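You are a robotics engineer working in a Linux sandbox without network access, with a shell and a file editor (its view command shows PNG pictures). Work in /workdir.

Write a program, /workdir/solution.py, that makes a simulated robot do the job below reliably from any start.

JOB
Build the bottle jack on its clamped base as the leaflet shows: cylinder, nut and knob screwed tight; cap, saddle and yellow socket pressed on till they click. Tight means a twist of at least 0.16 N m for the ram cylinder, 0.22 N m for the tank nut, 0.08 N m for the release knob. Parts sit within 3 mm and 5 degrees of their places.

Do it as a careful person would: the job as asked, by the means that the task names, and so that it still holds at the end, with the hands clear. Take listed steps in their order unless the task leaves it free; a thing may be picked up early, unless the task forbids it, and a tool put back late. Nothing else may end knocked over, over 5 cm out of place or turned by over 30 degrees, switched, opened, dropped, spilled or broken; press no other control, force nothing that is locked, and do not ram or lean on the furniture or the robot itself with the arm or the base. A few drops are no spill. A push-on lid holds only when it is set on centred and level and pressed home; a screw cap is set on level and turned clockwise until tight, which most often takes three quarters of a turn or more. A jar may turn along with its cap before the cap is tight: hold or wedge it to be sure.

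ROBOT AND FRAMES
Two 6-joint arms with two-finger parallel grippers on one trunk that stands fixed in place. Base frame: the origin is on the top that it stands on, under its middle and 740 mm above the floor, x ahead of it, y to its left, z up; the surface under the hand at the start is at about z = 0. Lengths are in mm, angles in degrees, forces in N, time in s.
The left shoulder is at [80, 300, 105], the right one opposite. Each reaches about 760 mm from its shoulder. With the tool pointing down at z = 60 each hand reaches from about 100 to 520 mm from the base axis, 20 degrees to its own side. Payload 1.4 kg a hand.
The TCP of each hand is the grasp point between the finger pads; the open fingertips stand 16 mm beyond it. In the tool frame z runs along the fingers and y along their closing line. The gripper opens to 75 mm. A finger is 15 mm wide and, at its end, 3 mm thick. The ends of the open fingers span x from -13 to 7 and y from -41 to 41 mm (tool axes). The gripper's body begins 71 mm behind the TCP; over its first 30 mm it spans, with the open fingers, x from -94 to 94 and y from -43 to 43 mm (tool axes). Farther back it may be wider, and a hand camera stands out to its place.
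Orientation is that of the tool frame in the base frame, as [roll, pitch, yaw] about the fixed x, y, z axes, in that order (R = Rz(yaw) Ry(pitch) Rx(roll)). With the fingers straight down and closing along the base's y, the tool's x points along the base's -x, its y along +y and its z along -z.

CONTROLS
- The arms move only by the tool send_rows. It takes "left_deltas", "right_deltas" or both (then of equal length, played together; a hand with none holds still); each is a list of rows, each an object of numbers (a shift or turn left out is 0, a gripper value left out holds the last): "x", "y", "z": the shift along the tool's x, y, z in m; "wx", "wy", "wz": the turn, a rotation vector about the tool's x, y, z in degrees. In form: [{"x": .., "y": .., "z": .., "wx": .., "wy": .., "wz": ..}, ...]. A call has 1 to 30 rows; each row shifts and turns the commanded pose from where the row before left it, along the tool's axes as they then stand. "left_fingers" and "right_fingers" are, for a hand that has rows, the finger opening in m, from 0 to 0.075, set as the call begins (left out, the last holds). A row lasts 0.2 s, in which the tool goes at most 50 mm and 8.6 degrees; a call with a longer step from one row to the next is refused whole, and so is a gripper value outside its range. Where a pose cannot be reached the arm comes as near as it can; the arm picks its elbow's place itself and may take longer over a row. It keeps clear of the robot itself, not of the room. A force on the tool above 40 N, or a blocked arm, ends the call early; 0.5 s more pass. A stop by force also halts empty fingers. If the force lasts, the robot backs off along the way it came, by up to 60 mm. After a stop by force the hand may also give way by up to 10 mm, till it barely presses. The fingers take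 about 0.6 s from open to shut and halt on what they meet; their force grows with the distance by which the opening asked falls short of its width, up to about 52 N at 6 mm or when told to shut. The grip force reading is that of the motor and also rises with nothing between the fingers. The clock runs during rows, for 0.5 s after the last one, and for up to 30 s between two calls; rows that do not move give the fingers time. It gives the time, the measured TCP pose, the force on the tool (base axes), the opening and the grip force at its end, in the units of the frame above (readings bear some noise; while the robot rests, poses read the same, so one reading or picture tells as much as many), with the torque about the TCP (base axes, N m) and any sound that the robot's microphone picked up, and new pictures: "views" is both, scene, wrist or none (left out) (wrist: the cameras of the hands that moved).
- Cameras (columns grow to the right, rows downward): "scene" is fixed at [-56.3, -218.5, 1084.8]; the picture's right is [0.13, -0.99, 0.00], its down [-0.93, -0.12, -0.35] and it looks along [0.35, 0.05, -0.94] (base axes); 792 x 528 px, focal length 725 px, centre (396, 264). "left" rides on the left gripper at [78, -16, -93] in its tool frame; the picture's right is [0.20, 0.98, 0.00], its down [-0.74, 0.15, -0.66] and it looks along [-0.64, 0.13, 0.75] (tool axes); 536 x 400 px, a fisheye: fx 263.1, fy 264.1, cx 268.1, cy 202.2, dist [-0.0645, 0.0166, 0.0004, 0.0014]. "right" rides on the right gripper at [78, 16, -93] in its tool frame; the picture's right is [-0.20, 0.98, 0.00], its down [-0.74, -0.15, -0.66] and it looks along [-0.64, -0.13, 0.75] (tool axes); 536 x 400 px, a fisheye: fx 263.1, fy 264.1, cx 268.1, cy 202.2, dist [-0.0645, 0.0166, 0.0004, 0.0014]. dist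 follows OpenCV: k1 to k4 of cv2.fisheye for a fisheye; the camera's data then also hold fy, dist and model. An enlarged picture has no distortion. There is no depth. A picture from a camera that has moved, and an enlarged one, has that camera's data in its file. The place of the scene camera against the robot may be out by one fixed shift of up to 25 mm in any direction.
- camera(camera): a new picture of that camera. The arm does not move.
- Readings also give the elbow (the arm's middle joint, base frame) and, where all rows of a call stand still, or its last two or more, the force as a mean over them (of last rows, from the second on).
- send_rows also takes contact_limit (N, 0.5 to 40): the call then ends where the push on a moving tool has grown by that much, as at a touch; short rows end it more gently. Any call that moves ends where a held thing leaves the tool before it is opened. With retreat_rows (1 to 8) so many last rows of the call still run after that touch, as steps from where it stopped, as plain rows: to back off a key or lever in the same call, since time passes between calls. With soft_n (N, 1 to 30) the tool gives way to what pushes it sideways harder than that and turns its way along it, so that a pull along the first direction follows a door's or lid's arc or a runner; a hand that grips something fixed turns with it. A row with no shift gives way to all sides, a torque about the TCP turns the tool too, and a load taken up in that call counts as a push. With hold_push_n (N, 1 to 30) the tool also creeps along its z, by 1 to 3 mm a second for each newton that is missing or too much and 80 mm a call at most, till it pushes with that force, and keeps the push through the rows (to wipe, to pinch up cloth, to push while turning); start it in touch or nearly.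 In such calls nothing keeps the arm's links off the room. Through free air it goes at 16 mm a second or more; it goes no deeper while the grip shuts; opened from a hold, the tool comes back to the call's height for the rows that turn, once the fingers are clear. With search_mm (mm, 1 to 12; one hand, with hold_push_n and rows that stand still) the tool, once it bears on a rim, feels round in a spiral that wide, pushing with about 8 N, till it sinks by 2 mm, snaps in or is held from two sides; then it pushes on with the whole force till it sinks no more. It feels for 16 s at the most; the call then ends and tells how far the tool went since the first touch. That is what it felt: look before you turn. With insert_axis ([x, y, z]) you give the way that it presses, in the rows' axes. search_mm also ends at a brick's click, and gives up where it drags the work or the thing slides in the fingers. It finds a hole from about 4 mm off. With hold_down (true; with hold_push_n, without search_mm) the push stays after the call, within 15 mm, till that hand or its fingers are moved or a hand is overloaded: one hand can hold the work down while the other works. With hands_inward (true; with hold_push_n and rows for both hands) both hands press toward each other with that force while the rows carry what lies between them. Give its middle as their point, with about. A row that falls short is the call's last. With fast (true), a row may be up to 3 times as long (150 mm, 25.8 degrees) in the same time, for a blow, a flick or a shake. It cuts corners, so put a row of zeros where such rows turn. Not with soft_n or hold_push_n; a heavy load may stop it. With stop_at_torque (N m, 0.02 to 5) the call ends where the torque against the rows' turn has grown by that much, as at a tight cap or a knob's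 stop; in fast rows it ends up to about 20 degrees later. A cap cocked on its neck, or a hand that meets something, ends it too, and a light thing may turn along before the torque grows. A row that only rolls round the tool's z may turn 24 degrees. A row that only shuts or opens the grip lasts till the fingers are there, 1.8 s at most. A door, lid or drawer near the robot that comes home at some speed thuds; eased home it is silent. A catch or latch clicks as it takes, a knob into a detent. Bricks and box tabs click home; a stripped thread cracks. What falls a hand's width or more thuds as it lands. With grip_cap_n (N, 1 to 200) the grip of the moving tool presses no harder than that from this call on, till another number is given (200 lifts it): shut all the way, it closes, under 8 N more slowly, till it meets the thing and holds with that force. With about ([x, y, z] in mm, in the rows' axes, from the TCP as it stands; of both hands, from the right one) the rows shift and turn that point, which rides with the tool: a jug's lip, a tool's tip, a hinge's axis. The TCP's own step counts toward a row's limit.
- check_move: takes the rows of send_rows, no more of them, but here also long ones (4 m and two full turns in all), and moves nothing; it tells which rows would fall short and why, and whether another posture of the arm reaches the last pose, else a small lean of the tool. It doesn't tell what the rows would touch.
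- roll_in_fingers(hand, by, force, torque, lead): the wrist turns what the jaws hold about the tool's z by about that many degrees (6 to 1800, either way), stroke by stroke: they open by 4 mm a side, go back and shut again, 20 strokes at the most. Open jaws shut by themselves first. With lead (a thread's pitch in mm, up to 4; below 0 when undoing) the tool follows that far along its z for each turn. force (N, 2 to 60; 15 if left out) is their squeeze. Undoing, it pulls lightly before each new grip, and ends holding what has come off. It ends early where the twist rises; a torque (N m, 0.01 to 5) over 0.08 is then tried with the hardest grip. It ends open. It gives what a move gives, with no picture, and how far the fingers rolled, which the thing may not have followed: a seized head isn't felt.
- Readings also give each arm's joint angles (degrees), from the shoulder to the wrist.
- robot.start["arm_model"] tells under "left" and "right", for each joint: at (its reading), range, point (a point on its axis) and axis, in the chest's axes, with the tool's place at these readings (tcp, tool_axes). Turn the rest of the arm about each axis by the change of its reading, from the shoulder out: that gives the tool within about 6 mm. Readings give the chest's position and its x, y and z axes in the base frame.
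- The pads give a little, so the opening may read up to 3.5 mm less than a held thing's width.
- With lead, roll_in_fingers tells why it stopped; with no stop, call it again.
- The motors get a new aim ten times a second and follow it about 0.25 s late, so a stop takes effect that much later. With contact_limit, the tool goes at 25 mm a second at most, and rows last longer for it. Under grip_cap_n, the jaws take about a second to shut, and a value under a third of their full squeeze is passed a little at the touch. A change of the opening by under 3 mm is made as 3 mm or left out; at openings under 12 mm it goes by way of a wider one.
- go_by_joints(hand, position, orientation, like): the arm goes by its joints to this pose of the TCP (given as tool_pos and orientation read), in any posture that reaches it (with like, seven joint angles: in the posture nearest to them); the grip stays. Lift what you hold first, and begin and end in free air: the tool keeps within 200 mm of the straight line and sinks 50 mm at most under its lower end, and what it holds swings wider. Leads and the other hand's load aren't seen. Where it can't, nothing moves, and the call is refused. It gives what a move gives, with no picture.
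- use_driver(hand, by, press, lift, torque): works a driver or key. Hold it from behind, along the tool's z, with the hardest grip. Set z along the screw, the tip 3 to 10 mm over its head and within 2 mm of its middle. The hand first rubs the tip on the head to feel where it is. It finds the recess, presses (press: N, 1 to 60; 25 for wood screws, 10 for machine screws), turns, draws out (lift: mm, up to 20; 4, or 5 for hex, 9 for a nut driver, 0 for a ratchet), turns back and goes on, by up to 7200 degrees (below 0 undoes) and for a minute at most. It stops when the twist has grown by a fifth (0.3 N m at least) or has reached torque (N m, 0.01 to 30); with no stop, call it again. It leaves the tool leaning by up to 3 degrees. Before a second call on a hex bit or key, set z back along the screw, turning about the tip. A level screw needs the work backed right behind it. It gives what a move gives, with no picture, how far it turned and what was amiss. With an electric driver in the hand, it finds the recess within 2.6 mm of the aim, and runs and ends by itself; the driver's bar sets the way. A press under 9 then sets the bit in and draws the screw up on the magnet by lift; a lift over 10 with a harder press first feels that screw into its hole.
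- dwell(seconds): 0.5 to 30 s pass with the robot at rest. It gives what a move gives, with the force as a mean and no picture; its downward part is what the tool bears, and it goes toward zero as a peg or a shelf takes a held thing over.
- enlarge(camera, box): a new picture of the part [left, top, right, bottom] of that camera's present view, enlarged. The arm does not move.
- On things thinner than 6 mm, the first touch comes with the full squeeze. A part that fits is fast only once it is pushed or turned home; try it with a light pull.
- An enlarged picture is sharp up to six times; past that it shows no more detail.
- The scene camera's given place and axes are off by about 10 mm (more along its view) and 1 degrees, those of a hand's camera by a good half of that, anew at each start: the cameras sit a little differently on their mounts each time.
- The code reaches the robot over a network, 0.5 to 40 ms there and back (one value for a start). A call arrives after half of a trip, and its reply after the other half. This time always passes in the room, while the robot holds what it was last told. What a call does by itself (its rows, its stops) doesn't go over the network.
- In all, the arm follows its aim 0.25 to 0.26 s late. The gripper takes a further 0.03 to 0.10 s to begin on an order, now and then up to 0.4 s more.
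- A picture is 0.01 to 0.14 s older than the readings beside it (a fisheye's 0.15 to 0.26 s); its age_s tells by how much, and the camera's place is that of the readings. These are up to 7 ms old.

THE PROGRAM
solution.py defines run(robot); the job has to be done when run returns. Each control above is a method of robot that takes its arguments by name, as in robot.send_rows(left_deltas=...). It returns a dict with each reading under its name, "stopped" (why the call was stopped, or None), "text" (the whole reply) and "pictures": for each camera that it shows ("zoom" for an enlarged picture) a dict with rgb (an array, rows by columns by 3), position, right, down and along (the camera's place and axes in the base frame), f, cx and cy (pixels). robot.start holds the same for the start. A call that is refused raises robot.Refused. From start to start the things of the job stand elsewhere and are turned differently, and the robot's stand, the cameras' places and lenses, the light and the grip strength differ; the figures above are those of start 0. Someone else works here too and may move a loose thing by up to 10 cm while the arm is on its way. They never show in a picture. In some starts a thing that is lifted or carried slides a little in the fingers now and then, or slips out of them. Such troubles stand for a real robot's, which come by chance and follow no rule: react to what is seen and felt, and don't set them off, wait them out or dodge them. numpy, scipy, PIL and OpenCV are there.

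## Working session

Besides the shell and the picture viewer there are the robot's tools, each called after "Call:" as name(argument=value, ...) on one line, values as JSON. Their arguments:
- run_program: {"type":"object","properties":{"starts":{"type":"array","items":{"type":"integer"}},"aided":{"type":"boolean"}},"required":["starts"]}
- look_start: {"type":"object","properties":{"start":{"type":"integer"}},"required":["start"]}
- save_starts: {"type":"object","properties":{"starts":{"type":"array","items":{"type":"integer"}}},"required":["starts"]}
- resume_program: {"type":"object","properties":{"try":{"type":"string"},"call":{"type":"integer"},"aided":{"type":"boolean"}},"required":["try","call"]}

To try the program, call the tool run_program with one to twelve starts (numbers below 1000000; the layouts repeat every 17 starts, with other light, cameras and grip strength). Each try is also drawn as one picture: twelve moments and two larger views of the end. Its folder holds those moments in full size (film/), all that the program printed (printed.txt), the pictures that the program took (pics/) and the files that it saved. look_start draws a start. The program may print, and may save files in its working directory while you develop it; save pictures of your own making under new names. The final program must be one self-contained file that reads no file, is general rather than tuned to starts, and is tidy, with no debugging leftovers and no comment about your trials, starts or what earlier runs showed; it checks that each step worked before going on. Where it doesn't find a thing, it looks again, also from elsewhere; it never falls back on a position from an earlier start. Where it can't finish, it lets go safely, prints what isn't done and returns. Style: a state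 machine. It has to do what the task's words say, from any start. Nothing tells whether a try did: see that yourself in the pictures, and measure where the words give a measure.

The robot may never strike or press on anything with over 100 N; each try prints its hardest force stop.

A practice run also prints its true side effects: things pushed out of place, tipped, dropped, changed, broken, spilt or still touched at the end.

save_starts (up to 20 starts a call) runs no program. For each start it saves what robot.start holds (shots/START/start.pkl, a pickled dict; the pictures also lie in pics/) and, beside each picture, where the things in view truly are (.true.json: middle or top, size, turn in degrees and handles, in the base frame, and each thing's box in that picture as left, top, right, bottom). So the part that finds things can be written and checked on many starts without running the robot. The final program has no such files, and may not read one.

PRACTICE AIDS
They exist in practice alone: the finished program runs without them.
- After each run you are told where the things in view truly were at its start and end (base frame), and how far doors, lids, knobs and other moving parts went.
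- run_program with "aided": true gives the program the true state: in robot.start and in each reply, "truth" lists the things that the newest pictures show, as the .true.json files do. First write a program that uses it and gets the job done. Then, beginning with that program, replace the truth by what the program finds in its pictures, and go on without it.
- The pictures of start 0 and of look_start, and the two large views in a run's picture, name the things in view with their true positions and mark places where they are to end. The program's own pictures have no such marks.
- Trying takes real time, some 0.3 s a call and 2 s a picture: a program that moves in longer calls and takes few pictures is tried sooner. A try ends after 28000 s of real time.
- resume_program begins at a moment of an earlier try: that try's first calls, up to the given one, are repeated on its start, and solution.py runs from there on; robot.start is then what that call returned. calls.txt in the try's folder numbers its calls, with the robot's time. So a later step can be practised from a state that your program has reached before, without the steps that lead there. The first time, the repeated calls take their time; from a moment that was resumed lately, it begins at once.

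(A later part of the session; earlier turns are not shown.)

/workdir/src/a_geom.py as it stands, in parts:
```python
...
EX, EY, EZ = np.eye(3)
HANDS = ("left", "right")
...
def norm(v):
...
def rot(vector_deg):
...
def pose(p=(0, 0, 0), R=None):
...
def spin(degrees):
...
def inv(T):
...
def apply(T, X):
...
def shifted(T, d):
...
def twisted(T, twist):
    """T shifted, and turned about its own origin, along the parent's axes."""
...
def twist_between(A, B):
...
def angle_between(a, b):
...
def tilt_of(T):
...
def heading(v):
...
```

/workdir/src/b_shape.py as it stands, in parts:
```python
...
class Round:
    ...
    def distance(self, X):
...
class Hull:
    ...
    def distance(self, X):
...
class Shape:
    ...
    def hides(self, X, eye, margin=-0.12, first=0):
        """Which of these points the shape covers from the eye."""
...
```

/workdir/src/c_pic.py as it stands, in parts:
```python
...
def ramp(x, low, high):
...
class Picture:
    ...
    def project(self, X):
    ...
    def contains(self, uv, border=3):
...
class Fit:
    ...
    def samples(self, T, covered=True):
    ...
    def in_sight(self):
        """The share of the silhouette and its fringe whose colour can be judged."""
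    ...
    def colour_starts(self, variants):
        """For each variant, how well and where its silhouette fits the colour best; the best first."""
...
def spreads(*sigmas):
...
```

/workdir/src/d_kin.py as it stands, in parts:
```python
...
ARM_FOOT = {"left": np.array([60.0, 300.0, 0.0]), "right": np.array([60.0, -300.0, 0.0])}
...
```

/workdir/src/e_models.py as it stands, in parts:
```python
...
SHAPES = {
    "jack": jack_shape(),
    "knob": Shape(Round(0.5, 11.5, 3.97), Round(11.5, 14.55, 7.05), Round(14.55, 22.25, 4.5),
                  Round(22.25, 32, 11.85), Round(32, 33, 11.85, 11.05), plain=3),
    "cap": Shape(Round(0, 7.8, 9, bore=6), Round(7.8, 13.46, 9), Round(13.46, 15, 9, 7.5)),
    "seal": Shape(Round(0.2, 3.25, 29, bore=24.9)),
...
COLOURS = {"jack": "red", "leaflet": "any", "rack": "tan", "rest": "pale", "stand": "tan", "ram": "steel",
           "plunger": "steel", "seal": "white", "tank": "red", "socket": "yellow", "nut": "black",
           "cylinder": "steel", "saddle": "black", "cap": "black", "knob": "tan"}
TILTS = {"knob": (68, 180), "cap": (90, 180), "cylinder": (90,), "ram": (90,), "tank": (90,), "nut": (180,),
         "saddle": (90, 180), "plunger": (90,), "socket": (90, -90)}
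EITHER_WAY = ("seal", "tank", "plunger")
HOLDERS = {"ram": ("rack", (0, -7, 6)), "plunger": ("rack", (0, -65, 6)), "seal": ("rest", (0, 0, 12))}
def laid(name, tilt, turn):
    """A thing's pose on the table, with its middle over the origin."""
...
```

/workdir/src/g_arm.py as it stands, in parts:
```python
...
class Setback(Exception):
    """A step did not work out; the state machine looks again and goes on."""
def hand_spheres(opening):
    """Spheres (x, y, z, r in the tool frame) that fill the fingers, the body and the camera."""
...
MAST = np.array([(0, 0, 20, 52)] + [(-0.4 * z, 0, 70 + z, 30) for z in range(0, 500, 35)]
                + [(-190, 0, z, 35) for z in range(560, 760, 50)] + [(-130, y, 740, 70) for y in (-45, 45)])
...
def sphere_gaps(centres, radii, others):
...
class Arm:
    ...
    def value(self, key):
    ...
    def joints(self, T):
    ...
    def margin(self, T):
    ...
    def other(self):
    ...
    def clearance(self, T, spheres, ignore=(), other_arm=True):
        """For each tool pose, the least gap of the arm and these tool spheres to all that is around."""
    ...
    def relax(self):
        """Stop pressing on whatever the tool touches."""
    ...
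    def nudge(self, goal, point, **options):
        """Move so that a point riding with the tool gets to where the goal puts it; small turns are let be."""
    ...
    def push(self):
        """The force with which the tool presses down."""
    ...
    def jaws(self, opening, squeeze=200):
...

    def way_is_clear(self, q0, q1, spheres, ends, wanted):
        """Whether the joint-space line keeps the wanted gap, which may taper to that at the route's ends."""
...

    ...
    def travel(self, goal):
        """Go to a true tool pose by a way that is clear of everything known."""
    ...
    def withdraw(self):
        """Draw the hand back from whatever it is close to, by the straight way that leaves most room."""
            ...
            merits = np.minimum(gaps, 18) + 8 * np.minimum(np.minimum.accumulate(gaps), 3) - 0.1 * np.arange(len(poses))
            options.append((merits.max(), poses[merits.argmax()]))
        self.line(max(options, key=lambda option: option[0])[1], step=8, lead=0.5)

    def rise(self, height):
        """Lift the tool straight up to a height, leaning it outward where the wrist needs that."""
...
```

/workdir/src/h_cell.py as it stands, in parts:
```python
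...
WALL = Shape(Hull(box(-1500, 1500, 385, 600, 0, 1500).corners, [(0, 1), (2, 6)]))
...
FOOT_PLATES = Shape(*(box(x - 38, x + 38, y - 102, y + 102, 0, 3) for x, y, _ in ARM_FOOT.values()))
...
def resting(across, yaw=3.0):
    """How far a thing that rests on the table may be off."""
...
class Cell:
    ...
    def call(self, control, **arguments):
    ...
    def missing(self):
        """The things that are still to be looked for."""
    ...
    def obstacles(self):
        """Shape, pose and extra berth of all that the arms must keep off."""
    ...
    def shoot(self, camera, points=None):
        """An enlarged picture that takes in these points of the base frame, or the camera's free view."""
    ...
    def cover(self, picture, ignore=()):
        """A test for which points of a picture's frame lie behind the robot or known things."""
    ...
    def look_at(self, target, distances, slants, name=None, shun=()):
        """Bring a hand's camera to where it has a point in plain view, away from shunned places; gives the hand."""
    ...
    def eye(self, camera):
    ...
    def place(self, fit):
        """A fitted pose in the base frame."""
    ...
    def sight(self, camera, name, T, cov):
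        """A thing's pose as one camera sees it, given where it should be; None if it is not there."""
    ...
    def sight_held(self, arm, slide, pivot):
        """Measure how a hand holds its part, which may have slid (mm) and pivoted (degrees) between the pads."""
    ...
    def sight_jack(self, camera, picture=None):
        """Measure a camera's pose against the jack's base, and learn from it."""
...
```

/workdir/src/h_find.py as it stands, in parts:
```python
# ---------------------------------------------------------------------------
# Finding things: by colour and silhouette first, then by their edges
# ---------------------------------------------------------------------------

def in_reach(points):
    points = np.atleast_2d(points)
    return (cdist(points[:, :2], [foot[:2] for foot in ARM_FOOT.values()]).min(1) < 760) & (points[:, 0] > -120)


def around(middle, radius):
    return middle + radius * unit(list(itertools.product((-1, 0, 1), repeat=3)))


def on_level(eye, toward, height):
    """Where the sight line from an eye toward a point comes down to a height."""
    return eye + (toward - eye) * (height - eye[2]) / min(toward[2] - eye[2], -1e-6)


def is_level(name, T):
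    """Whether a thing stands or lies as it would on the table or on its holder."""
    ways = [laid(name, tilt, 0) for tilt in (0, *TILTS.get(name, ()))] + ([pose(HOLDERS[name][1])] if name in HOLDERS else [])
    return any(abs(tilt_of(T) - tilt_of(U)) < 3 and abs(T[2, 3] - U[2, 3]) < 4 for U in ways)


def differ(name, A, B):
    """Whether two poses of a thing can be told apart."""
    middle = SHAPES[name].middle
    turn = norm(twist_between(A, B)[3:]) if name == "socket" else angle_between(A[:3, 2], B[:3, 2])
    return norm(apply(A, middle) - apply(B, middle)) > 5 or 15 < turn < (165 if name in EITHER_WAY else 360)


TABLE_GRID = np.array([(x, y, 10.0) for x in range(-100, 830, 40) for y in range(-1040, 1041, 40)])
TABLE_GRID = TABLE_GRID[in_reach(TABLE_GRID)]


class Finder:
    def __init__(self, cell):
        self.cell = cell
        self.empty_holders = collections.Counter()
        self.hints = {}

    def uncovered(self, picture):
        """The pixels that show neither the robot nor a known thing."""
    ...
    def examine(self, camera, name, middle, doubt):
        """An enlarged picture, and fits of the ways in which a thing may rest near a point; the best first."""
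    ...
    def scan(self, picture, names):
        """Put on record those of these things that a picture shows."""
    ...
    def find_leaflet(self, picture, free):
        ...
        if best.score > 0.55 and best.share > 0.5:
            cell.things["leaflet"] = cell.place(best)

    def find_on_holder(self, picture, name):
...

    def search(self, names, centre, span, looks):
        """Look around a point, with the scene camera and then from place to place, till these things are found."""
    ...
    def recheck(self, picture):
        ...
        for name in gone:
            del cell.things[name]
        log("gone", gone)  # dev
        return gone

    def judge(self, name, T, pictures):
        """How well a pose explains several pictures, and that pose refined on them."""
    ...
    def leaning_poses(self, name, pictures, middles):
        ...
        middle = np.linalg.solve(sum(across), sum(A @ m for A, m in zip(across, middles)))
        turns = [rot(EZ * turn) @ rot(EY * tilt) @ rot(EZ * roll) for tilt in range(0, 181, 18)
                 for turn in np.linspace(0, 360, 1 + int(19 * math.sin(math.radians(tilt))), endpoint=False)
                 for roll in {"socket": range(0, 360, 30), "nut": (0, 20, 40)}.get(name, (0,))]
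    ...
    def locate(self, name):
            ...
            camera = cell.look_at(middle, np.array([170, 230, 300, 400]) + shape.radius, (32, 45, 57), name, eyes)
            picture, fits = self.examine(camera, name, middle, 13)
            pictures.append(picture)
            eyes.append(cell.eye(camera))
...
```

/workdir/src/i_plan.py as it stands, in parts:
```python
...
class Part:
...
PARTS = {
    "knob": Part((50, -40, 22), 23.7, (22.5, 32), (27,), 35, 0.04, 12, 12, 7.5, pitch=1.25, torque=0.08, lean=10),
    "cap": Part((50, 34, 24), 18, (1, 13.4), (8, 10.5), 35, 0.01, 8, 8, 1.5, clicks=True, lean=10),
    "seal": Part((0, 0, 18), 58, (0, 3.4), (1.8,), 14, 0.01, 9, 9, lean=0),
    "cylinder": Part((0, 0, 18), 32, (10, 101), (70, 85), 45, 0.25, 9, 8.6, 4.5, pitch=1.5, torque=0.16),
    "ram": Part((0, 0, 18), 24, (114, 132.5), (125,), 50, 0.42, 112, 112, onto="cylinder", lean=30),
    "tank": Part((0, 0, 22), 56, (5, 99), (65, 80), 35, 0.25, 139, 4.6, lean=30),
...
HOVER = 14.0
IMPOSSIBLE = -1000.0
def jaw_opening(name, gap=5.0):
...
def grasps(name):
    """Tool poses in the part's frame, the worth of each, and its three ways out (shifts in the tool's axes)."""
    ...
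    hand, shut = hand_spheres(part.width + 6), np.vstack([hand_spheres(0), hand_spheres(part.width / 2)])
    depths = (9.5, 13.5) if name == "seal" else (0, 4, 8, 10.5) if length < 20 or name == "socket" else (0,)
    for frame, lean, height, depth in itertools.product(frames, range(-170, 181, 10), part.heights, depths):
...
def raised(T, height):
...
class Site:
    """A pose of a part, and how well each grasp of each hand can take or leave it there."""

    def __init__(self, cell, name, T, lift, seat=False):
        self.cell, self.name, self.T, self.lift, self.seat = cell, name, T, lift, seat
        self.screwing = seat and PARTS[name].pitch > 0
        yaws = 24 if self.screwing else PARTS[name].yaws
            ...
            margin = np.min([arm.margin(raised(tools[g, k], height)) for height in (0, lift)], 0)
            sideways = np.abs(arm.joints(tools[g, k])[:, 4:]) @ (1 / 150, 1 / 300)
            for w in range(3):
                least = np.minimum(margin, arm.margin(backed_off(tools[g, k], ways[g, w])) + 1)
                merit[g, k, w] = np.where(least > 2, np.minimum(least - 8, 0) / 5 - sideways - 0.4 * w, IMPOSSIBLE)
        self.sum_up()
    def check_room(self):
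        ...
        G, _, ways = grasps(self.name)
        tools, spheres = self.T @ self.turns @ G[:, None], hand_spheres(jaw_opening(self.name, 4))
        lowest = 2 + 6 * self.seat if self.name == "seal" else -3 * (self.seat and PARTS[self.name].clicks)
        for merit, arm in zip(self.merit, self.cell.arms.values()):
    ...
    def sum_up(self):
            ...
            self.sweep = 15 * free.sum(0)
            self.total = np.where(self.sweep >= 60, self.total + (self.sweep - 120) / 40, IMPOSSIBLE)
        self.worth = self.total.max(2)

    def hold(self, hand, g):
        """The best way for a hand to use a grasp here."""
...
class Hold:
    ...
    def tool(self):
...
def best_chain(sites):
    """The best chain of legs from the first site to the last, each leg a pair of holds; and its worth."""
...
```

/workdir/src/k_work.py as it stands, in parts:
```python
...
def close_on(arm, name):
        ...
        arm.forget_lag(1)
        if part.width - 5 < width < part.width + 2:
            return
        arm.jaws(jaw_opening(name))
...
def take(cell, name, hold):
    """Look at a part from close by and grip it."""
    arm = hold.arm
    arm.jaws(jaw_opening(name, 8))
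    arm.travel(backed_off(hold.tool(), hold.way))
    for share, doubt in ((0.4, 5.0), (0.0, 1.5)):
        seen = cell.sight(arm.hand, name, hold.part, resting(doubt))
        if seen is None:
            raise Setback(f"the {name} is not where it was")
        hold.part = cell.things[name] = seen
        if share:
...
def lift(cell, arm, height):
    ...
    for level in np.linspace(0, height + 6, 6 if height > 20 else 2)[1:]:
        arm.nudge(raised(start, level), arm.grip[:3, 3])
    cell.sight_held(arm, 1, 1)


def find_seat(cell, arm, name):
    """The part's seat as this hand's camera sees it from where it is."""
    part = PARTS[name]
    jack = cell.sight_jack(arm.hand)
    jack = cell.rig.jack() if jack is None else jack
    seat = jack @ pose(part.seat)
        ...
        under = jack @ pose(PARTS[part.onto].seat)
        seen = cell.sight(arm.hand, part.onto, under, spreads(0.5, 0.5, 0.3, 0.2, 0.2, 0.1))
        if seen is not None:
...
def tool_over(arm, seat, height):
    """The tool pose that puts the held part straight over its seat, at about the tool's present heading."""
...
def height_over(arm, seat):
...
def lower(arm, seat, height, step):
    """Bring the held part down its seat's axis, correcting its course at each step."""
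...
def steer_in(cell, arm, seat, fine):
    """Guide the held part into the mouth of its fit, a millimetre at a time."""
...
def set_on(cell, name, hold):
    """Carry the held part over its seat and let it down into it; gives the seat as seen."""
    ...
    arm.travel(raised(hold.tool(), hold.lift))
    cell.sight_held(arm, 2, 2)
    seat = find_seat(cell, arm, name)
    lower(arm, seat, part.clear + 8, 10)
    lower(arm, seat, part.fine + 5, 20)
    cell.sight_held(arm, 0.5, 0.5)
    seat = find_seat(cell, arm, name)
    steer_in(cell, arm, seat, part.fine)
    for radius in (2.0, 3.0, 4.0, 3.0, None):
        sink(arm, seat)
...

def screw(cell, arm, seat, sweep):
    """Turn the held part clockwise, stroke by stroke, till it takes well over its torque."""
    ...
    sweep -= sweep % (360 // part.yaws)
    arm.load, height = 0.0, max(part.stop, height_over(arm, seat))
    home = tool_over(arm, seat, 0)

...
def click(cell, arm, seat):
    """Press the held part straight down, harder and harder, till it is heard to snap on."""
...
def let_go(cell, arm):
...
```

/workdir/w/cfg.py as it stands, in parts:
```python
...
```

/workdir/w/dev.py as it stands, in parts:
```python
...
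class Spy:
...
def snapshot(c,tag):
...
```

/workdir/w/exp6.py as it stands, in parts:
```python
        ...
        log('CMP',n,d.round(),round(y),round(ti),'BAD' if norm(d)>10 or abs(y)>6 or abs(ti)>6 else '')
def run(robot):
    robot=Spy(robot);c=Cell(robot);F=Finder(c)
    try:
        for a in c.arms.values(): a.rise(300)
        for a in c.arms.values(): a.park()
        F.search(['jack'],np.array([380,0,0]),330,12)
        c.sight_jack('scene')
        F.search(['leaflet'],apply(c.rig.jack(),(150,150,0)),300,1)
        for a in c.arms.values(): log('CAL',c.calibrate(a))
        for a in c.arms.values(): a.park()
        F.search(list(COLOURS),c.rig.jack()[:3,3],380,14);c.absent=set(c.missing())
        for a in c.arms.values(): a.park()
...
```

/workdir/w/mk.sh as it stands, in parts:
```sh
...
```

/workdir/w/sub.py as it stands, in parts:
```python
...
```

```bash
cd /workdir/w; python3 - <<'E'
from sub import sub
sub('h_f','''            cell.things["leaflet"] = cell.place(best)
''','''            T = cell.place(best)
            cell.things["leaflet"] = pose(on_level(cell.eye(picture.camera), T[:3, 3], 0)) @ spin(heading(T[:3, 0]))
''')
s=open('/workdir/src/h_find.py').read()
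a=s.index('    def search(self, names');b=s.index('    def judge(')
s=s[:a]+'''    def sought(self):
        """What to look for; nothing else can be placed before the jack."""
        return self.cell.missing() if "jack" in self.cell.things else ["jack"]

    def search(self, centre, span, looks):
        """Look around a point, with the scene camera and then from place to place, till what is sought is found."""
        cell, eyes, self.hints = self.cell, [], {}
        wanted = 1 / (1 + (np.linalg.norm(TABLE_GRID - centre, axis=1) / span) ** 4)
        for k in range(looks):
            for shape, T, _ in cell.obstacles().values():
                if shape in (SHAPES["leaflet"], WALL):
                    wanted *= ~shape.hides(apply(inv(T), TABLE_GRID), apply(inv(T), 100 * EZ), 25)
            target = TABLE_GRID[((cdist(TABLE_GRID, TABLE_GRID) < 170) @ wanted * (wanted > 0)).argmax()]
            if k == 0:
                picture = cell.shoot("scene", around(centre, 1.8 * span) * (1, 1, 0.25))
            else:
                camera = cell.look_at(target, (380, 470, 560), (12, 30, 45), shun=eyes[-3:])
                picture = cell.shoot(camera, None if camera in HANDS else around(target, 220))
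                eyes.append(cell.eye(camera))
            keep_wide(cell, picture)  # dev
            self.recheck(picture)
            names = self.sought()
            self.empty_holders.update(names * (k > 3))
            self.scan(picture, names)
            X = apply(inv(cell.rig.camera(picture.stance)), TABLE_GRID)
            seen = picture.contains(picture.project(X), 25) & ~cell.cover(picture)(X)
            wanted *= 1 - 0.9 * seen * ramp(picture.f / np.maximum(X[:, 2], 1), 0.3, 0.6)
            wanted *= 1 - 0.5 * (k > 0) * (np.linalg.norm(TABLE_GRID - target, axis=1) < 120)
            for name in [name for name in self.hints if name not in cell.things and k > 1]:
                cell.things[name] = self.hints.pop(name)[1]
                self.locate(name)
            if all(name in cell.things for name in names):
                return True
        return False

    def strike(self, name):
        """Take a thing off the record, so that it is sought anew."""
        if name in self.cell.things:
            self.last_seen[name] = self.cell.things.pop(name)

    def recheck(self, picture):
        """Strike the loose things that a picture shows to be gone."""
        cell = self.cell
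        for name in [name for name in cell.things if name not in ("jack", "leaflet", *HOLDERS, *cell.built)]:
            fit = cell.fit(picture, name, cell.things[name], resting(5))
            fit.samples(fit.guess)
            if fit.share > 0.9 and fit.extent > 6 and fit.in_sight() > 0.9 and fit.colour_starts([fit.guess])[0][0] < 0.2:
                log("gone", name)  # dev
                for gone in [name] + [part for part in HOLDERS if HOLDERS[part][0] == name and part not in cell.built]:
                    self.strike(gone)

'''+s[b:]
open('/workdir/src/h_find.py','w').write(s)
sub('h_f','''        self.hints = {}

''','''        self.hints, self.last_seen = {}, {}

''')
sub('h_f','''            picture, fits = self.examine(camera, name, middle, 13)
''','''            if camera == "scene" and any(picture.camera == camera for picture in pictures):
                break
            picture, fits = self.examine(camera, name, middle, 13)
''')
sub('h_f','''        del cell.things[name]
        if ranked[0][0] > 0.55:''','''        self.strike(name)
        if ranked[0][0] > 0.55:''')
sub('h_f','for tilt in range(0, 181, 18)\n','for tilt in range(0, 91 if name in EITHER_WAY else 181, 18)\n')
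sub('g_','''            options.append((merits.max(), poses[merits.argmax()]))
''','''            options.append((merits.max() + 4 * max(way[2], -way @ tool[:3, 2]), poses[merits.argmax()]))
''')
sub('g_','''    def way_is_clear(self''','''    def grips(self, name):
        """Whether the fingers stand as far apart as this part is wide."""
        return -5 < self.value("gripper_width") - PARTS[name].width < 2 + 5 * (name == "nut")

    def way_is_clear(self''')
# plan
sub('i_','"ram": Part((0, 0, 18), 24, (114, 132.5), (125,), 50','"ram": Part((0, 0, 18), 24, (2, 132.5), (125, 75), 50')
sub('i_','''(0, 4, 8, 10.5) if length < 20 or name == "socket" else (0,)''','''(0,) if name in ("cylinder", "tank") else (0, 4, 8, 10.5)''')
sub('i_','''    def __init__(self, cell, name, T, lift, seat=False):
        self.cell, self.name, self.T, self.lift, self.seat = cell, name, T, lift, seat
''','''    def __init__(self, cell, name, T, lift, seat=False, taken=False):
        self.cell, self.name, self.T, self.lift, self.seat, self.taken = cell, name, T, lift, seat, taken
''')
sub('i_','''            sideways = np.abs(arm.joints(tools[g, k])[:, 4:]) @ (1 / 150, 1 / 300)
''','''            overhang = np.linalg.norm(tools[g, k, :2, 3] - apply(T, SHAPES[name].middle)[:2], axis=1)
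            strain = np.abs(arm.joints(tools[g, k])[:, 4:]) @ (1 / 150, 1 / 300) + np.maximum(overhang * PARTS[name].mass - 5, 0)
''')
sub('i_','/ 5 - sideways - 0.4 * w','/ 5 - strain - 0.4 * w')
sub('i_','''        tools, spheres = self.T @ self.turns @ G[:, None], hand_spheres(jaw_opening(self.name, 4))
''','''        tools, shut = self.T @ self.turns @ G[:, None], hand_spheres(PARTS[self.name].width)
        spheres = np.vstack([hand_spheres(jaw_opening(self.name, 4)), shut[shut[:, 2] > -5]])
''')
sub('i_','''self.total + (self.sweep - 120) / 40, IMPOSSIBLE)
''','''self.total + (self.sweep - 120) / 40, IMPOSSIBLE)
            if self.taken:
                self.total[..., np.arange(24) % (24 // PARTS[self.name].yaws) > 0] = IMPOSSIBLE
''')
open('/workdir/src/i_plan.py','a').write('''def free_places(cell, name, count):
    """Poses on the table, among the things but well clear of them, in which a part can be put down."""
    feet = np.array(list(ARM_FOOT.values()))
    planes = ConvexHull(np.vstack([feet] + [T[:3, 3] for T in cell.things.values()])[:, :2]).equations
    spots = TABLE_GRID[(TABLE_GRID[:, :2] @ planes[:, :2].T + planes[:, 2]).max(1) < 0]
    gaps = np.min([sphere_gaps(spots, 0, MAST), FOOT_PLATES.distance(spots, 200)]
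                  + [shape.distance(apply(inv(T), spots), 200) for other, (shape, T, _) in cell.obstacles().items()
                     if other != name], 0)
    hands = (np.abs(cdist(spots, feet) - 365) < 155).sum(1)
    merit = np.minimum(gaps - SHAPES[name].radius - 55, 0) / 10 + (0, 4, 4.4) @ np.eye(3)[:, hands] + cell.chance.random(len(spots))
    tilts = [tilt for tilt in (0, *TILTS.get(name, ())) if tilt < 180 and (name, tilt) != ("knob", 0)]
    return [shifted(laid(name, tilts[k % len(tilts) * (k % 3 > 0)], cell.chance.uniform(0, 360)), spot * (1, 1, 0))
            for k, spot in enumerate(spots[np.argsort(-merit)[:count]])]


def plan_legs(cell, name):
    """The legs that bring a part to its seat; by way of the table if no one grip serves at both ends."""
    part, T = PARTS[name], cell.things[name]
    seat = Site(cell, name, cell.rig.jack() @ pose(part.seat), part.clear + HOVER, seat=True)
    off = (inv(seat.T) @ T)[:3, 3]
    lift = 28 if name in ("ram", "plunger") else 15
    if norm(off[:2]) < 5 and off[2] < part.clear:
        lift = seat.lift - off[2]
        if part.pitch and off[2] < part.stop + 1:
            return best_chain([Site(cell, name, T, 0, seat=True, taken=True)] * 2)[0]
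    flip = pose(2 * SHAPES[name].middle, rot(EY * 180))
    sources = [Site(cell, name, U, lift) for U in [T] + [T @ flip] * (name in EITHER_WAY and tilt_of(T) > 45)]
    spares = []
    for _ in range(4):
        legs, worth = max((best_chain([source, *spares, seat]) for source in sources), key=lambda plan: plan[1])
        log("PLAN", name, worth, [(a.arm.hand, round(angle_between(a.grasp[:3, 2], -EZ)), a.grasp[2, 3].round(), b.part[:3, 3].round().tolist(), b.sweep) for a, b in legs])  # dev
        if worth > (IMPOSSIBLE if spares else -7):
            break
        spares += [Site(cell, name, U, 15) for U in free_places(cell, name, 15)]
    return legs


def plan_aside(cell, arm):
    """A hold in which the part that a hand has can be put on the table, whatever its grip."""
    name, grasp = arm.held, inv(arm.grip)
    places = np.array([T @ spin(turn) if name != "socket" else twisted(T, np.r_[np.zeros(5), turn])
                       for T in free_places(cell, name, 30) for turn in range(0, 360, 15)])
    margins = np.minimum(arm.margin(places @ grasp), arm.margin(raised(places @ grasp, 20)))
    places, margins = places[margins > 2], margins[margins > 2]
    if not len(places):
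        raise Setback(f"there is no place for the {name}")
    gaps = arm.clearance(places @ grasp, hand_spheres(jaw_opening(name)))
    best = (np.minimum(gaps, 0) + np.minimum(gaps, 10) / 10 + np.minimum(margins, 10) / 10 + 2 * places[:, 2, 2]).argmax()
    return Hold(arm, raised(places[best], max(-gaps[best], 0)), grasp, np.zeros(3), 20, 0)


''')
# work
sub('k_','''        if part.width - 5 < width < part.width + 2:
            return''','''        if arm.grips(name):
            return''')
sub('k_','''        seen = cell.sight(arm.hand, name, hold.part, resting(doubt))
        if seen is None:
            raise Setback(f"the {name} is not where it was")
''','''        seen = cell.sight(arm.hand, name, hold.part, resting(doubt) + spreads(0, 0, 1.5, 2, 2, 0) * (not level))
        if seen is None:
            raise Setback(f"the {name} is not where it was")
''')
sub('k_','''    arm = hold.arm
    arm.jaws(jaw_opening(name, 8))
''','''    arm, level = hold.arm, is_level(name, hold.part)
    arm.other().park()
    arm.jaws(jaw_opening(name, 8))
''')
sub('k_','''def find_seat(cell, arm, name):
    """The part's seat as this hand's camera sees it from where it is."""
    part = PARTS[name]
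    jack = cell.sight_jack(arm.hand)
''','''def watch_grip(cell, arm, doubt):
    """Make sure that the hand still has its part, and measure how far that has slid."""
    if not arm.grips(arm.held):
        raise Setback(f"the {arm.held} has left the fingers")
    if not cell.sight_held(arm, doubt, doubt):
        cell.sight_held(arm, 5, 8)


def find_seat(cell, camera, name):
    """The part's seat as a camera sees it from where it is."""
    part = PARTS[name]
    jack = cell.sight_jack(camera)
''')
sub('k_','seen = cell.sight(arm.hand, part.onto, under,','seen = cell.sight(camera, part.onto, under,')
sub('k_','''        arm.nudge(raised(start, level), arm.grip[:3, 3])
    cell.sight_held(arm, 1, 1)
''','''        arm.nudge(raised(start, level), arm.grip[:3, 3])
    watch_grip(cell, arm, 1.5)
''')
sub('k_','''    cell.sight_held(arm, 2, 2)
    seat = find_seat(cell, arm, name)
    lower(arm, seat, part.clear + 8, 10)
    lower(arm, seat, part.fine + 5, 20)
    cell.sight_held(arm, 0.5, 0.5)
    seat = find_seat(cell, arm, name)
    steer_in(cell, arm, seat, part.fine)
''','''    watch_grip(cell, arm, 2.5)
    seat = find_seat(cell, arm.hand, name)
    ends = np.array([tool_over(arm, seat, height) for height in (8 * (name == "seal"), part.clear + 8)])
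    if arm.margin(ends).min() < -1 or arm.clearance(ends, hand_spheres(part.width)).min() < -1.5:
        raise Setback(f"the {name} has slid too far in the fingers")
    lower(arm, seat, part.clear + 8, 10)
    lower(arm, seat, (part.fine if part.onto == "jack" else part.clear) + 5, 20)
    watch_grip(cell, arm, 0.7)
    seat = find_seat(cell, arm.hand, name)
    if height_over(arm, seat) > part.fine + 9:
        lower(arm, seat, part.fine + 5, 7)
    steer_in(cell, arm, seat, part.fine)
''')
sub('k_','''def screw(cell, arm, seat, sweep):''','''def set_down(cell, hold):
    """Carry the held part to a free place on the table and leave it there."""
    arm = hold.arm
    arm.travel(raised(hold.tool(), hold.lift))
    watch_grip(cell, arm, 2.5)
    for height in (12, 7, 4, *np.arange(2.5, -12, -1.5)):
        arm.nudge(raised(tool_over(arm, hold.part, 0), height), arm.grip[:3, 3])
        if height < 5 and arm.push() > 4:
            break
    let_go(cell, arm)


def screw(cell, arm, seat, sweep):''')
sub('k_','''    arm.load, height = 0.0, max(part.stop, height_over(arm, seat))
''','''    arm.load, height = 0.0, height_over(arm, seat)
    height = max(height, part.stop if height > part.stop - 2 else 0)
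''')
open('/workdir/src/l_job.py','w').write('''# ---------------------------------------------------------------------------
# The state machine. Each state does its step and names the next one; a step
# that does not work out raises a Setback, which leads to `recover`.
# ---------------------------------------------------------------------------

PATIENCE = 12      # setbacks or fresh starts for one part


class Job:
    def __init__(self, robot):
        self.cell = Cell(robot)
        self.finder = Finder(self.cell)
        self.name, self.legs, self.seat, self.failed = None, [], None, None
        self.setbacks, self.starts = collections.Counter(), collections.Counter()

    def run(self, state):
        while state is not None:
            log("STATE", state.__name__, self.name)  # dev
            try:
                state = state()
            except Setback as why:
                print(f"{state.__name__}: {why}")
                log("SETBACK", state.__name__, why)  # dev
                self.failed = self.failed if state == self.recover else state
                self.setbacks[self.name] += 1
                state = self.recover if self.setbacks[self.name] < PATIENCE else self.finish

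    def park(self):
        for arm in self.cell.arms.values():
            arm.park()

    def wake(self):
        for arm in self.cell.arms.values():
            arm.rise(300)
        self.park()
        return self.find_jack

    def find_jack(self):
        if "jack" not in self.cell.things and not self.finder.search(380 * EX, 330, 10):
            raise Setback("the jack's base is not to be seen")
        self.cell.sight_jack("scene")
        return self.calibrate

    def calibrate(self):
        for arm in self.cell.arms.values():
            if not self.cell.calibrate(arm):
                raise Setback(f"the {arm.hand} hand's camera does not see the jack's base")
        return self.survey

    def survey(self):
        self.park()
        self.finder.search(self.cell.rig.jack()[:3, 3], 380, 14)
        self.cell.absent = set(self.cell.missing())
        return self.next_part

    def next_part(self):
        self.name = next((name for name in PARTS if name not in self.cell.built), None)
        snapshot(self.cell, str(self.name))  # dev
        return self.locate if self.name else self.finish

    def locate(self):
        cell = self.cell
        self.starts[self.name] += 1
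        if self.starts[self.name] > PATIENCE:
            return self.finish
        cell.absent.discard(self.name)
        self.finder.recheck(cell.shoot("scene", np.vstack([around(T[:3, 3], 90) for T in cell.things.values()])))
        return self.plan if not cell.missing() and self.finder.locate(self.name) else self.seek

    def seek(self):
        """Look for what has been moved or dropped: first near its last place, then all over."""
        cell, finder = self.cell, self.finder
        for name in cell.missing():
            if name in cell.missing() and name in finder.last_seen:
                finder.search(finder.last_seen[name][:3, 3] * (1, 1, 0), 140, 5)
        if self.name in cell.missing():
            finder.search(cell.rig.jack()[:3, 3], 420, 10)
        for name in set(cell.missing()) - {self.name}:
            cell.things[name] = finder.last_seen[name]
        if self.name in cell.missing():
            self.setbacks[self.name] += 3
            raise Setback(f"the {self.name} is not to be seen")
        return self.locate

    def plan(self):
        self.legs = plan_legs(self.cell, self.name)
        if not self.legs:
            raise Setback(f"no hand can get at the {self.name}")
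        return self.take

    def take(self):
        cell, hold = self.cell, self.legs[0][0]
        take(cell, self.name, hold)
        if hold.sweep:
            self.seat = find_seat(cell, hold.arm.hand, self.name)
            return self.fasten
        lift(cell, hold.arm, hold.lift)
        return self.carry

    def carry(self):
        hold = self.legs[0][1]
        if self.legs[1:]:
            set_down(self.cell, hold)
            return self.locate
        self.cell.heard.clear()
        self.seat = set_on(self.cell, self.name, hold)
        return self.fasten

    def fasten(self):
        part, hold = PARTS[self.name], self.legs[0][1]
        if part.pitch:
            screw(self.cell, hold.arm, self.seat, hold.sweep)
        elif part.clicks:
            click(self.cell, hold.arm, self.seat)
        let_go(self.cell, hold.arm)
        return self.check

    def check(self):
        """See the part on its seat: from where the hand is, and in doubt from other sides."""
        cell, name, eyes = self.cell, self.name, []
        camera, turn = self.legs[0][1].arm.hand, heading((inv(self.seat) @ cell.things[name])[:3, 0])
        for _ in range(3):
            if eyes:
                camera = cell.look_at(apply(self.seat, SHAPES[name].middle), (220, 280, 350), (45, 57, 68), name, eyes)
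            eyes.append(cell.eye(camera))
            seat = find_seat(cell, camera, name) @ spin(turn * (name == "nut"))
            seen = cell.sight(camera, name, seat, spreads(0.7, 0.7, 4, 2, 2, 12))
            if seen is not None:
                off = twist_between(seat, seen)
                log("CHECK", name, off)  # dev
                cell.things[name] = cell.rig.jack() @ pose(PARTS[name].seat) @ spin(turn * (name == "nut"))
                if norm(off[:3]) < 2.3 and norm(off[3:6 if name == "socket" else 5]) < 4:
                    cell.built.append(name)
                    return self.next_part
                cell.things[name] = twisted(cell.things[name], off)
        raise Setback(f"the {name} does not sit right")

    def recover(self):
        """Free the hands, whatever has happened, and take the step up again."""
        cell, name = self.cell, self.name
        cell.call("dwell", seconds=1)
        if name is None:
            return self.failed
        for arm in cell.arms.values():
            if arm.held and self.failed == self.fasten and PARTS[name].pitch:
                let_go(cell, arm)
            elif arm.held and arm.grips(name):
                arm.relax()
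                off = (inv(cell.rig.jack() @ pose(PARTS[name].seat)) @ arm.tool() @ arm.grip)[:3, 3]
                if norm(off[:2]) < 12 and off[2] < PARTS[name].clear + 6:
                    lift(cell, arm, PARTS[name].clear + 6 - off[2])
                return self.carry if self.setbacks[name] % 2 else self.put_aside
            elif arm.held:
                self.finder.last_seen[name], self.finder.empty_holders[name] = arm.tool(), 2
                arm.held, arm.load = None, 0.0
            if arm.clearance(arm.tool()[None], arm.spheres())[0] < 12:
                arm.jaws(max(arm.value("gripper_width"), jaw_opening(name)))
                arm.withdraw()
        if self.failed == self.take and self.setbacks[name] % 2 == 0:
            self.finder.strike(name)
        return self.locate

    def put_aside(self):
        set_down(self.cell, plan_aside(self.cell, self.legs[0][1].arm))
        return self.locate

    def finish(self):
        """Leave nothing in the hands, get them clear, and say what is left to do."""
        holding = any(arm.held for arm in self.cell.arms.values())
        for step in [self.recover] * holding + [self.put_aside] * 2 + [self.park]:
            try:
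                if step != self.put_aside or any(arm.held for arm in self.cell.arms.values()):
                    step()
            except Setback as why:
                print(f"finish: {why}")
        left = [name for name in PARTS if name not in self.cell.built]
        print("Not done: " + ", ".join(left) if left else "The jack is built.")


''')
open('/workdir/w/exp7.py','w').write('''def run(robot):
    robot=Spy(robot)
    try:
        if RESUME:
            c=restore(robot,RESUME);job=Job(robot);job.cell=job.finder.cell=c;job.run(job.next_part)
        else:
            job=Job(robot);job.run(job.wake)
        log('END',job.cell.built)
    except Exception:
        import traceback;log(traceback.format_exc());print('CRASH')
''')
open('/workdir/w/cfg.py','w').write('RESUME=None\n')
E
cd ..; w/mk.sh w/cfg.py w/exp7.py; cd w; cat lay.py; cat > a4.py <<'E'
from lay import *
for s in map(int,sys.argv[1:]):
    c=cell_for(s);c.absent=set(COLOURS)
    if 'stand' not in c.things: print(s,'no stand');continue
    J=c.things['jack']=c.things['stand']@pose((-236,-56,0));c.rig.x[:3]=J[0,3],J[1,3],heading(J[:3,0])
    for n,p in PARTS.items():
        if n in c.things:
            t=time.time();plan_legs(c,n);print('   ',s,round(time.time()-t,1))
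        c.things[n]=J@pose(p.seat)
E
python3 a4.py 4 10 11 13 16 | sed 's/np.float64//g; s/np.int64//g' | paste -sd' ' | sed 's/PLAN/\n/g' | cut -c1-220
```

```text
from lib import *
import json
NAMES={'tank seal':'seal','jack ram':'ram','oil tank':'tank','pump plunger':'plunger','overload valve cap':'cap','release knob':'knob','ram cylinder':'cylinder','tank nut':'nut','jack saddle':'saddle','handle socket':'socket','valve stand':'stand','tube rack':'rack','seal rest':'rest','leaflet':'leaflet'}
def layout(s):
    o={}
    for c in ('scene','left','right'):
        for t in json.load(open(f'/workdir/shots/{s}/pics/000_{c}.true.json'))['things']:
            o[NAMES[t['name']]]=pose((*t['centre'][:2],t['foot_top_z'][0] if not t['tilt'] else 0),rot(EZ*(t['yaw']+30*(t['name']=='tank nut'))))
    return o
def cell_for(s):
    class R: start=pickle.load(open(f'/workdir/shots/{s}/start.pkl','rb'))
    c=Cell(R);c.things=layout(s);return c

 knob -1.79 [('right', 20, (37.0), [334.0, 86.0, 22.0], (120))]     4 1.3 
 cap -3.69 [('left', 0, (21.0), [408.0, 86.0, 24.0], 0)]     4 1.7 
 seal -3.05 [('left', 10, (11.0), [374.0, 136.0, 18.0], 0)]     4 0.7 
 cylinder -0.73 [('left', 20, (85.0), [374.0, 136.0, 18.0], (120))]     4 0.6 
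 ram -1.65 [('left', 30, (132.0), [374.0, 136.0, 18.0], 0)]     4 1.4 
 tank -1.14 [('right', 50, (80.0), [374.0, 136.0, 22.0], 0)]     4 0.4 
 nut -2.86 [('left', 30, (28.0), [374.0, 136.0, 122.0], (120))]     4 0.2 
 saddle -4.13 [('right', 40, (16.0), [374.0, 136.0, 152.0], 0)]     4 0.7 
 plunger -1.76 [('left', 20, (58.0), [372.0, 44.0, 24.0], 0)]     4 1.2 
 socket -2.13 [('right', 20, (22.0), [379.0, 44.0, 74.0], 0)]     4 1.8 
 knob -1.19 [('left', 10, (37.0), [334.0, 186.0, 22.0], (120))]     10 1.2 
 cap -5.01 [('left', 30, (20.0), [408.0, 186.0, 24.0], 0)]     10 1.0 
 seal -2.57 [('left', 0, (11.0), [374.0, 236.0, 18.0], 0)]     10 0.6 
 cylinder -0.45 [('left', 20, (85.0), [374.0, 236.0, 18.0], (120))]     10 0.5 
 ram -1.59 [('left', 30, (132.0), [374.0, 236.0, 18.0], 0)]     10 0.8 
 tank -0.95 [('left', 30, (80.0), [374.0, 236.0, 22.0], 0)]     10 0.2 
 nut -1000.0 [] 
 nut -7.5 [('right', 40, (27.0), [420.0, -120.0, 0.0], 0), ('left', 30, (28.0), [374.0, 236.0, 122.0], (120))]     10 0.8 
 saddle -2.95 [('left', 20, (18.0), [374.0, 236.0, 152.0], 0)]     10 0.6 
 plunger -1.74 [('left', 20, (58.0), [372.0, 144.0, 24.0], 0)]     10 0.8 
 socket -1.48 [('left', 10, (22.0), [379.0, 144.0, 74.0], 0)]     10 0.2 
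 knob -1.1 [('right', 10, (37.0), [334.0, -64.0, 22.0], (120))]     11 1.1 
 cap -3.75 [('right', 0, (21.0), [408.0, -64.0, 24.0], 0)]     11 1.5 
 seal -2.68 [('right', 0, (11.0), [374.0, -14.0, 18.0], 0)]     11 0.6 
 cylinder -0.52 [('right', 20, (70.0), [374.0, -14.0, 18.0], (120))]     11 0.7 
 ram -1.85 [('left', 40, (131.0), [374.0, -14.0, 18.0], 0)]     11 1.0 
 tank -0.96 [('right', 40, (80.0), [374.0, -14.0, 22.0], 0)]     11 0.5 
 nut -2.87 [('left', 40, (27.0), [374.0, -14.0, 122.0], (105))]     11 0.2 
 saddle -2.99 [('right', 20, (18.0), [374.0, -14.0, 152.0], 0)]     11 0.6 
 plunger -1.89 [('right', 30, (57.0), [372.0, -106.0, 24.0], 0)]     11 0.9 
 socket -1000.0 [] 
 socket -1000.0 [] 
 socket -1000.0 [] 
 socket -1000.0 []     11 0.2 
 cap -3.56 [('right', 0, (21.0), [358.0, -64.0, 24.0], 0)]     13 1.8 
 seal -2.58 [('right', 0, (11.0), [324.0, -14.0, 18.0], 0)]     13 0.7 
 cylinder -0.5 [('left', 20, (85.0), [324.0, -14.0, 18.0], (120))]     13 0.5 
 ram -1.86 [('left', 40, (131.0), [324.0, -14.0, 18.0], 0)]     13 1.2 
 tank -1.09 [('left', 30, (80.0), [324.0, -14.0, 22.0], 0)]     13 0.4 
 nut -2.78 [('left', 30, (28.0), [324.0, -14.0, 122.0], (105))]     13 0.1 
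 saddle -2.96 [('left', 20, (18.0), [324.0, -14.0, 152.0], 0)]     13 0.8 
 plunger -1.74 [('right', 20, (58.0), [322.0, -106.0, 24.0], 0)]     13 1.4 
 socket -1000.0 [] 
 socket -5.37 [('right', 10, (26.0), [100.0, -120.0, 0.0], 0), ('right', 10, (22.0), [329.0, -106.0, 74.0], 0)]     13 0.5 
 knob -1.15 [('right', 10, (37.0), [334.0, -314.0, 22.0], (120))]     16 0.8 
 cap -3.68 [('right', 0, (21.0), [408.0, -314.0, 24.0], 0)]     16 1.3 
 seal -2.64 [('right', 0, (11.0), [374.0, -264.0, 18.0], 0)]     16 0.5 
 cylinder -0.92 [('right', 10, (85.0), [374.0, -264.0, 18.0], (120))]     16 0.6 
 ram -1.62 [('right', 30, (132.0), [374.0, -264.0, 18.0], 0)]     16 1.0 
 tank -0.99 [('right', 40, (80.0), [374.0, -264.0, 22.0], 0)]     16 0.5 
 nut -2.78 [('right', 30, (28.0), [374.0, -264.0, 122.0], (120))]     16 0.2 
 saddle -2.96 [('right', 20, (18.0), [374.0, -264.0, 152.0], 0)]     16 0.6 
 plunger -1.74 [('right', 20, (58.0), [372.0, -356.0, 24.0], 0)]     16 0.7 
 socket -1000.0 [] 
 socket -7.31 [('right', 30, (26.0), [260.0, 80.0, 0.0], 0), ('right', 10, (22.0), [379.0, -356.0, 74.0], 0)]     16 0.2
```

```bash
cd /workdir/w; cat > a10.py <<'E'
from lay import *
c=cell_for(11);c.absent=set(COLOURS)
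J=c.things['jack']=c.things['stand']@pose((-236,-56,0));c.rig.x[:3]=J[0,3],J[1,3],heading(J[:3,0])
for n,p in list(PARTS.items())[:-1]: c.things[n]=J@pose(p.seat)
s=Site(c,'socket',c.things['socket'],15);G,w,ways=grasps('socket');print(len(G))
for h,a in enumerate(c.arms.values()):
    for g in range(len(G)):
        T=s.T@G[g]
        if T[2,2]<-.6 and abs(norm(G[g][:3,3]-(0,2,22.3))-4)<.01:
            print(a.hand,T[:3,2].round(2),T[:3,0].round(1),a.joints(T).round(),s.worth[h,g].round(1),a.clearance(T[None],hand_spheres(27),['socket'],False).round(1))
E
python3 a10.py; python3 - <<'E'
import pickle
s=pickle.load(open('/workdir/shots/0/start.pkl','rb'))
for j in s['arm_model']['right']['joints'] if isinstance(s['arm_model']['right'],dict) and 'joints' in s['arm_model']['right'] else [s['arm_model']['right']]: print(j)
E
```

```text
568
left [-0.6  -0.47 -0.64] [-0.5 -0.4  0.8] [-19.  nan  nan  nan -40.  44.] -1000.0 [-18.]
left [-0.51 -0.4  -0.77] [-0.6 -0.5  0.6] [-20.  nan  nan  nan -33.  51.] -1000.0 [-0.6]
left [-0.39 -0.31 -0.87] [-0.7 -0.5  0.5] [-22.  nan  nan  nan -26.  56.] -1000.0 [17.]
left [-0.27 -0.21 -0.94] [-0.7 -0.6  0.3] [-24.  nan  nan  nan -18.  60.] -1000.0 [20.6]
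left [-0.14 -0.11 -0.98] [-0.8 -0.6  0.2] [-26.  nan  nan  nan  -9.  64.] -1000.0 [0.1]
left [ 0.  0. -1.] [-0.8 -0.6  0. ] [-29.  nan  nan  nan  -0.  67.] -1000.0 [-16.7]
left [ 0.14  0.11 -0.98] [-0.8 -0.6 -0.2] [-32.  nan  nan  nan   9.  70.] -1000.0 [-23.]
left [ 0.27  0.21 -0.94] [-0.7 -0.6 -0.3] [-35.  63. -59.  -9.  19.  72.] -1000.0 [-21.4]
left [ 0.39  0.31 -0.87] [-0.7 -0.5 -0.5] [-39.  57. -47. -17.  28.  75.] -1.6 [-16.5]
left [ 0.51  0.4  -0.77] [-0.6 -0.5 -0.6] [-42.  54. -40. -23.  39.  77.] -0.5 [-12.1]
left [ 0.6   0.47 -0.64] [-0.5 -0.4 -0.8] [-45.  53. -34. -27.  49.  79.] -0.6 [-19.1]
left [ 0.6   0.47 -0.64] [0.5 0.4 0.8] [-52.  59. -30. -30.  49. -91.] -0.6 [-22.9]
left [ 0.51  0.4  -0.77] [0.6 0.5 0.6] [-50.  57. -31. -27.  39. -93.] -0.6 [-19.9]
left [ 0.39  0.31 -0.87] [0.7 0.5 0.5] [-47.  56. -35. -24.  29. -95.] -0.5 [-19.8]
left [ 0.27  0.21 -0.94] [0.7 0.6 0.3] [-45.  56. -39. -19.  19. -98.] -0.5 [-16.3]
left [ 0.14  0.11 -0.98] [0.8 0.6 0.2] [ -42.   58.  -47.  -13.    9. -101.] -1.5 [-18.]
left [ 0.  0. -1.] [0.8 0.6 0. ] [ -38.   63.  -58.   -5.   -1. -104.] -1000.0 [-14.2]
left [-0.14 -0.11 -0.98] [ 0.8  0.6 -0.2] [ -35.   nan   nan   nan  -10. -107.] -1000.0 [-2.2]
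left [-0.27 -0.21 -0.94] [ 0.7  0.6 -0.3] [ -32.   nan   nan   nan  -19. -111.] -1000.0 [10.1]
left [-0.39 -0.31 -0.87] [ 0.7  0.5 -0.5] [ -29.   nan   nan   nan  -28. -116.] -1000.0 [22.8]
left [-0.51 -0.4  -0.77] [ 0.6  0.5 -0.6] [ -26.   nan   nan   nan  -36. -123.] -1000.0 [24.1]
left [-0.6  -0.47 -0.64] [ 0.5  0.4 -0.8] [ -24.   nan   nan   nan  -43. -130.] -1000.0 [0.4]
right [-0.6  -0.47 -0.64] [-0.5 -0.4  0.8] [37. nan nan nan -1.  1.] -1000.0 [-18.]
right [-0.51 -0.4  -0.77] [-0.6 -0.5  0.6] [37. nan nan nan -0.  1.] -1000.0 [-0.6]
right [-0.39 -0.31 -0.87] [-0.7 -0.5  0.5] [37. nan nan nan -0.  2.] -1000.0 [17.]
right [-0.27 -0.21 -0.94] [-0.7 -0.6  0.3] [36. nan nan nan  0.  2.] -1000.0 [20.6]
right [-0.14 -0.11 -0.98] [-0.8 -0.6  0.2] [36. nan nan nan  0.  2.] -1000.0 [0.1]
right [ 0.  0. -1.] [-0.8 -0.6  0. ] [36. nan nan nan  1.  2.] -1000.0 [-16.7]
right [ 0.14  0.11 -0.98] [-0.8 -0.6 -0.2] [36. nan nan nan  1.  2.] -1000.0 [-23.]
right [ 0.27  0.21 -0.94] [-0.7 -0.6 -0.3] [ 36.  56. -45. -31.   1.   2.] -0.0 [-21.4]
right [ 0.39  0.31 -0.87] [-0.7 -0.5 -0.5] [ 36.  43. -20. -53.   2.   1.] -0.0 [-16.5]
right [ 0.51  0.4  -0.77] [-0.6 -0.5 -0.6] [ 36.  35.  -2. -73.   2.   1.] -0.0 [-12.1]
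right [ 0.6   0.47 -0.64] [-0.5 -0.4 -0.8] [ 36.  30.  12. -92.   2.   1.] -0.0 [-19.1]
right [ 0.6   0.47 -0.64] [0.5 0.4 0.8] [  36.   30.   33. -112.    2. -179.] -1000.0 [-22.9]
right [ 0.51  0.4  -0.77] [0.6 0.5 0.6] [  36.   28.   24.  -92.    2. -179.] -1000.0 [-20.3]
right [ 0.39  0.31 -0.87] [0.7 0.5 0.5] [  36.   30.   13.  -73.    2. -178.] -1000.0 [-19.8]
right [ 0.27  0.21 -0.94] [0.7 0.6 0.3] [  36.   35.   -1.  -53.    1. -178.] -1000.0 [-16.3]
right [ 0.14  0.11 -0.98] [0.8 0.6 0.2] [  36.   43.  -19.  -34.    1. -178.] -1000.0 [-18.]
right [ 0.  0. -1.] [0.8 0.6 0. ] [  36.   55.  -44.  -11.    1. -178.] -1000.0 [-14.2]
right [-0.14 -0.11 -0.98] [ 0.8  0.6 -0.2] [  36.   nan   nan   nan    0. -178.] -1000.0 [-2.2]
right [-0.27 -0.21 -0.94] [ 0.7  0.6 -0.3] [  36.   nan   nan   nan   -0. -178.] -1000.0 [10.1]
right [-0.39 -0.31 -0.87] [ 0.7  0.5 -0.5] [  36.   nan   nan   nan   -0. -178.] -1000.0 [22.8]
right [-0.51 -0.4  -0.77] [ 0.6  0.5 -0.6] [  36.   nan   nan   nan   -1. -178.] -1000.0 [24.1]
right [-0.6  -0.47 -0.64] [ 0.5  0.4 -0.8] [  36.   nan   nan   nan   -1. -179.] -1000.0 [0.4]
{'at': [0.37, 26.39, 0.0, 73.22, 82.16, 89.73, -0.51], 'range': [[-148.0, 173.0], [-88.0, 118.0], [0.0, 0.0], [2.0, 175.0], [-88.0, 88.0], [2.0, 178.0], [-118.0, 118.0]], 'point': [[60.0, -300.0, -40.9], [80.0, -299.8, 0.0], [80.0, -299.8, 0.0], [197.3, -299.1, 236.5], [448.9, -297.5, 254.8], [486.1, -297.2, 179.6], [445.6, -297.3, 145.5]], 'axis': [[0.0, 0.0, 1.0], [-0.0065, 1.0, 0.0], [0.0, 0.0, 0.0], [-0.0065, 1.0, 0.0], [-0.0065, 1.0, 0.0], [-0.9995, -0.0065, 0.0308], [-0.0308, 0.0045, -0.9995]], 'slides': [False, False, False, False, False, False, False], 'tcp': [397.5, -297.4, 16.0], 'tool_axes': [[-0.9994, -0.0154, 0.0307], [-0.0153, 0.9999, 0.005], [-0.0308, 0.0045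, -0.9995]]}
```

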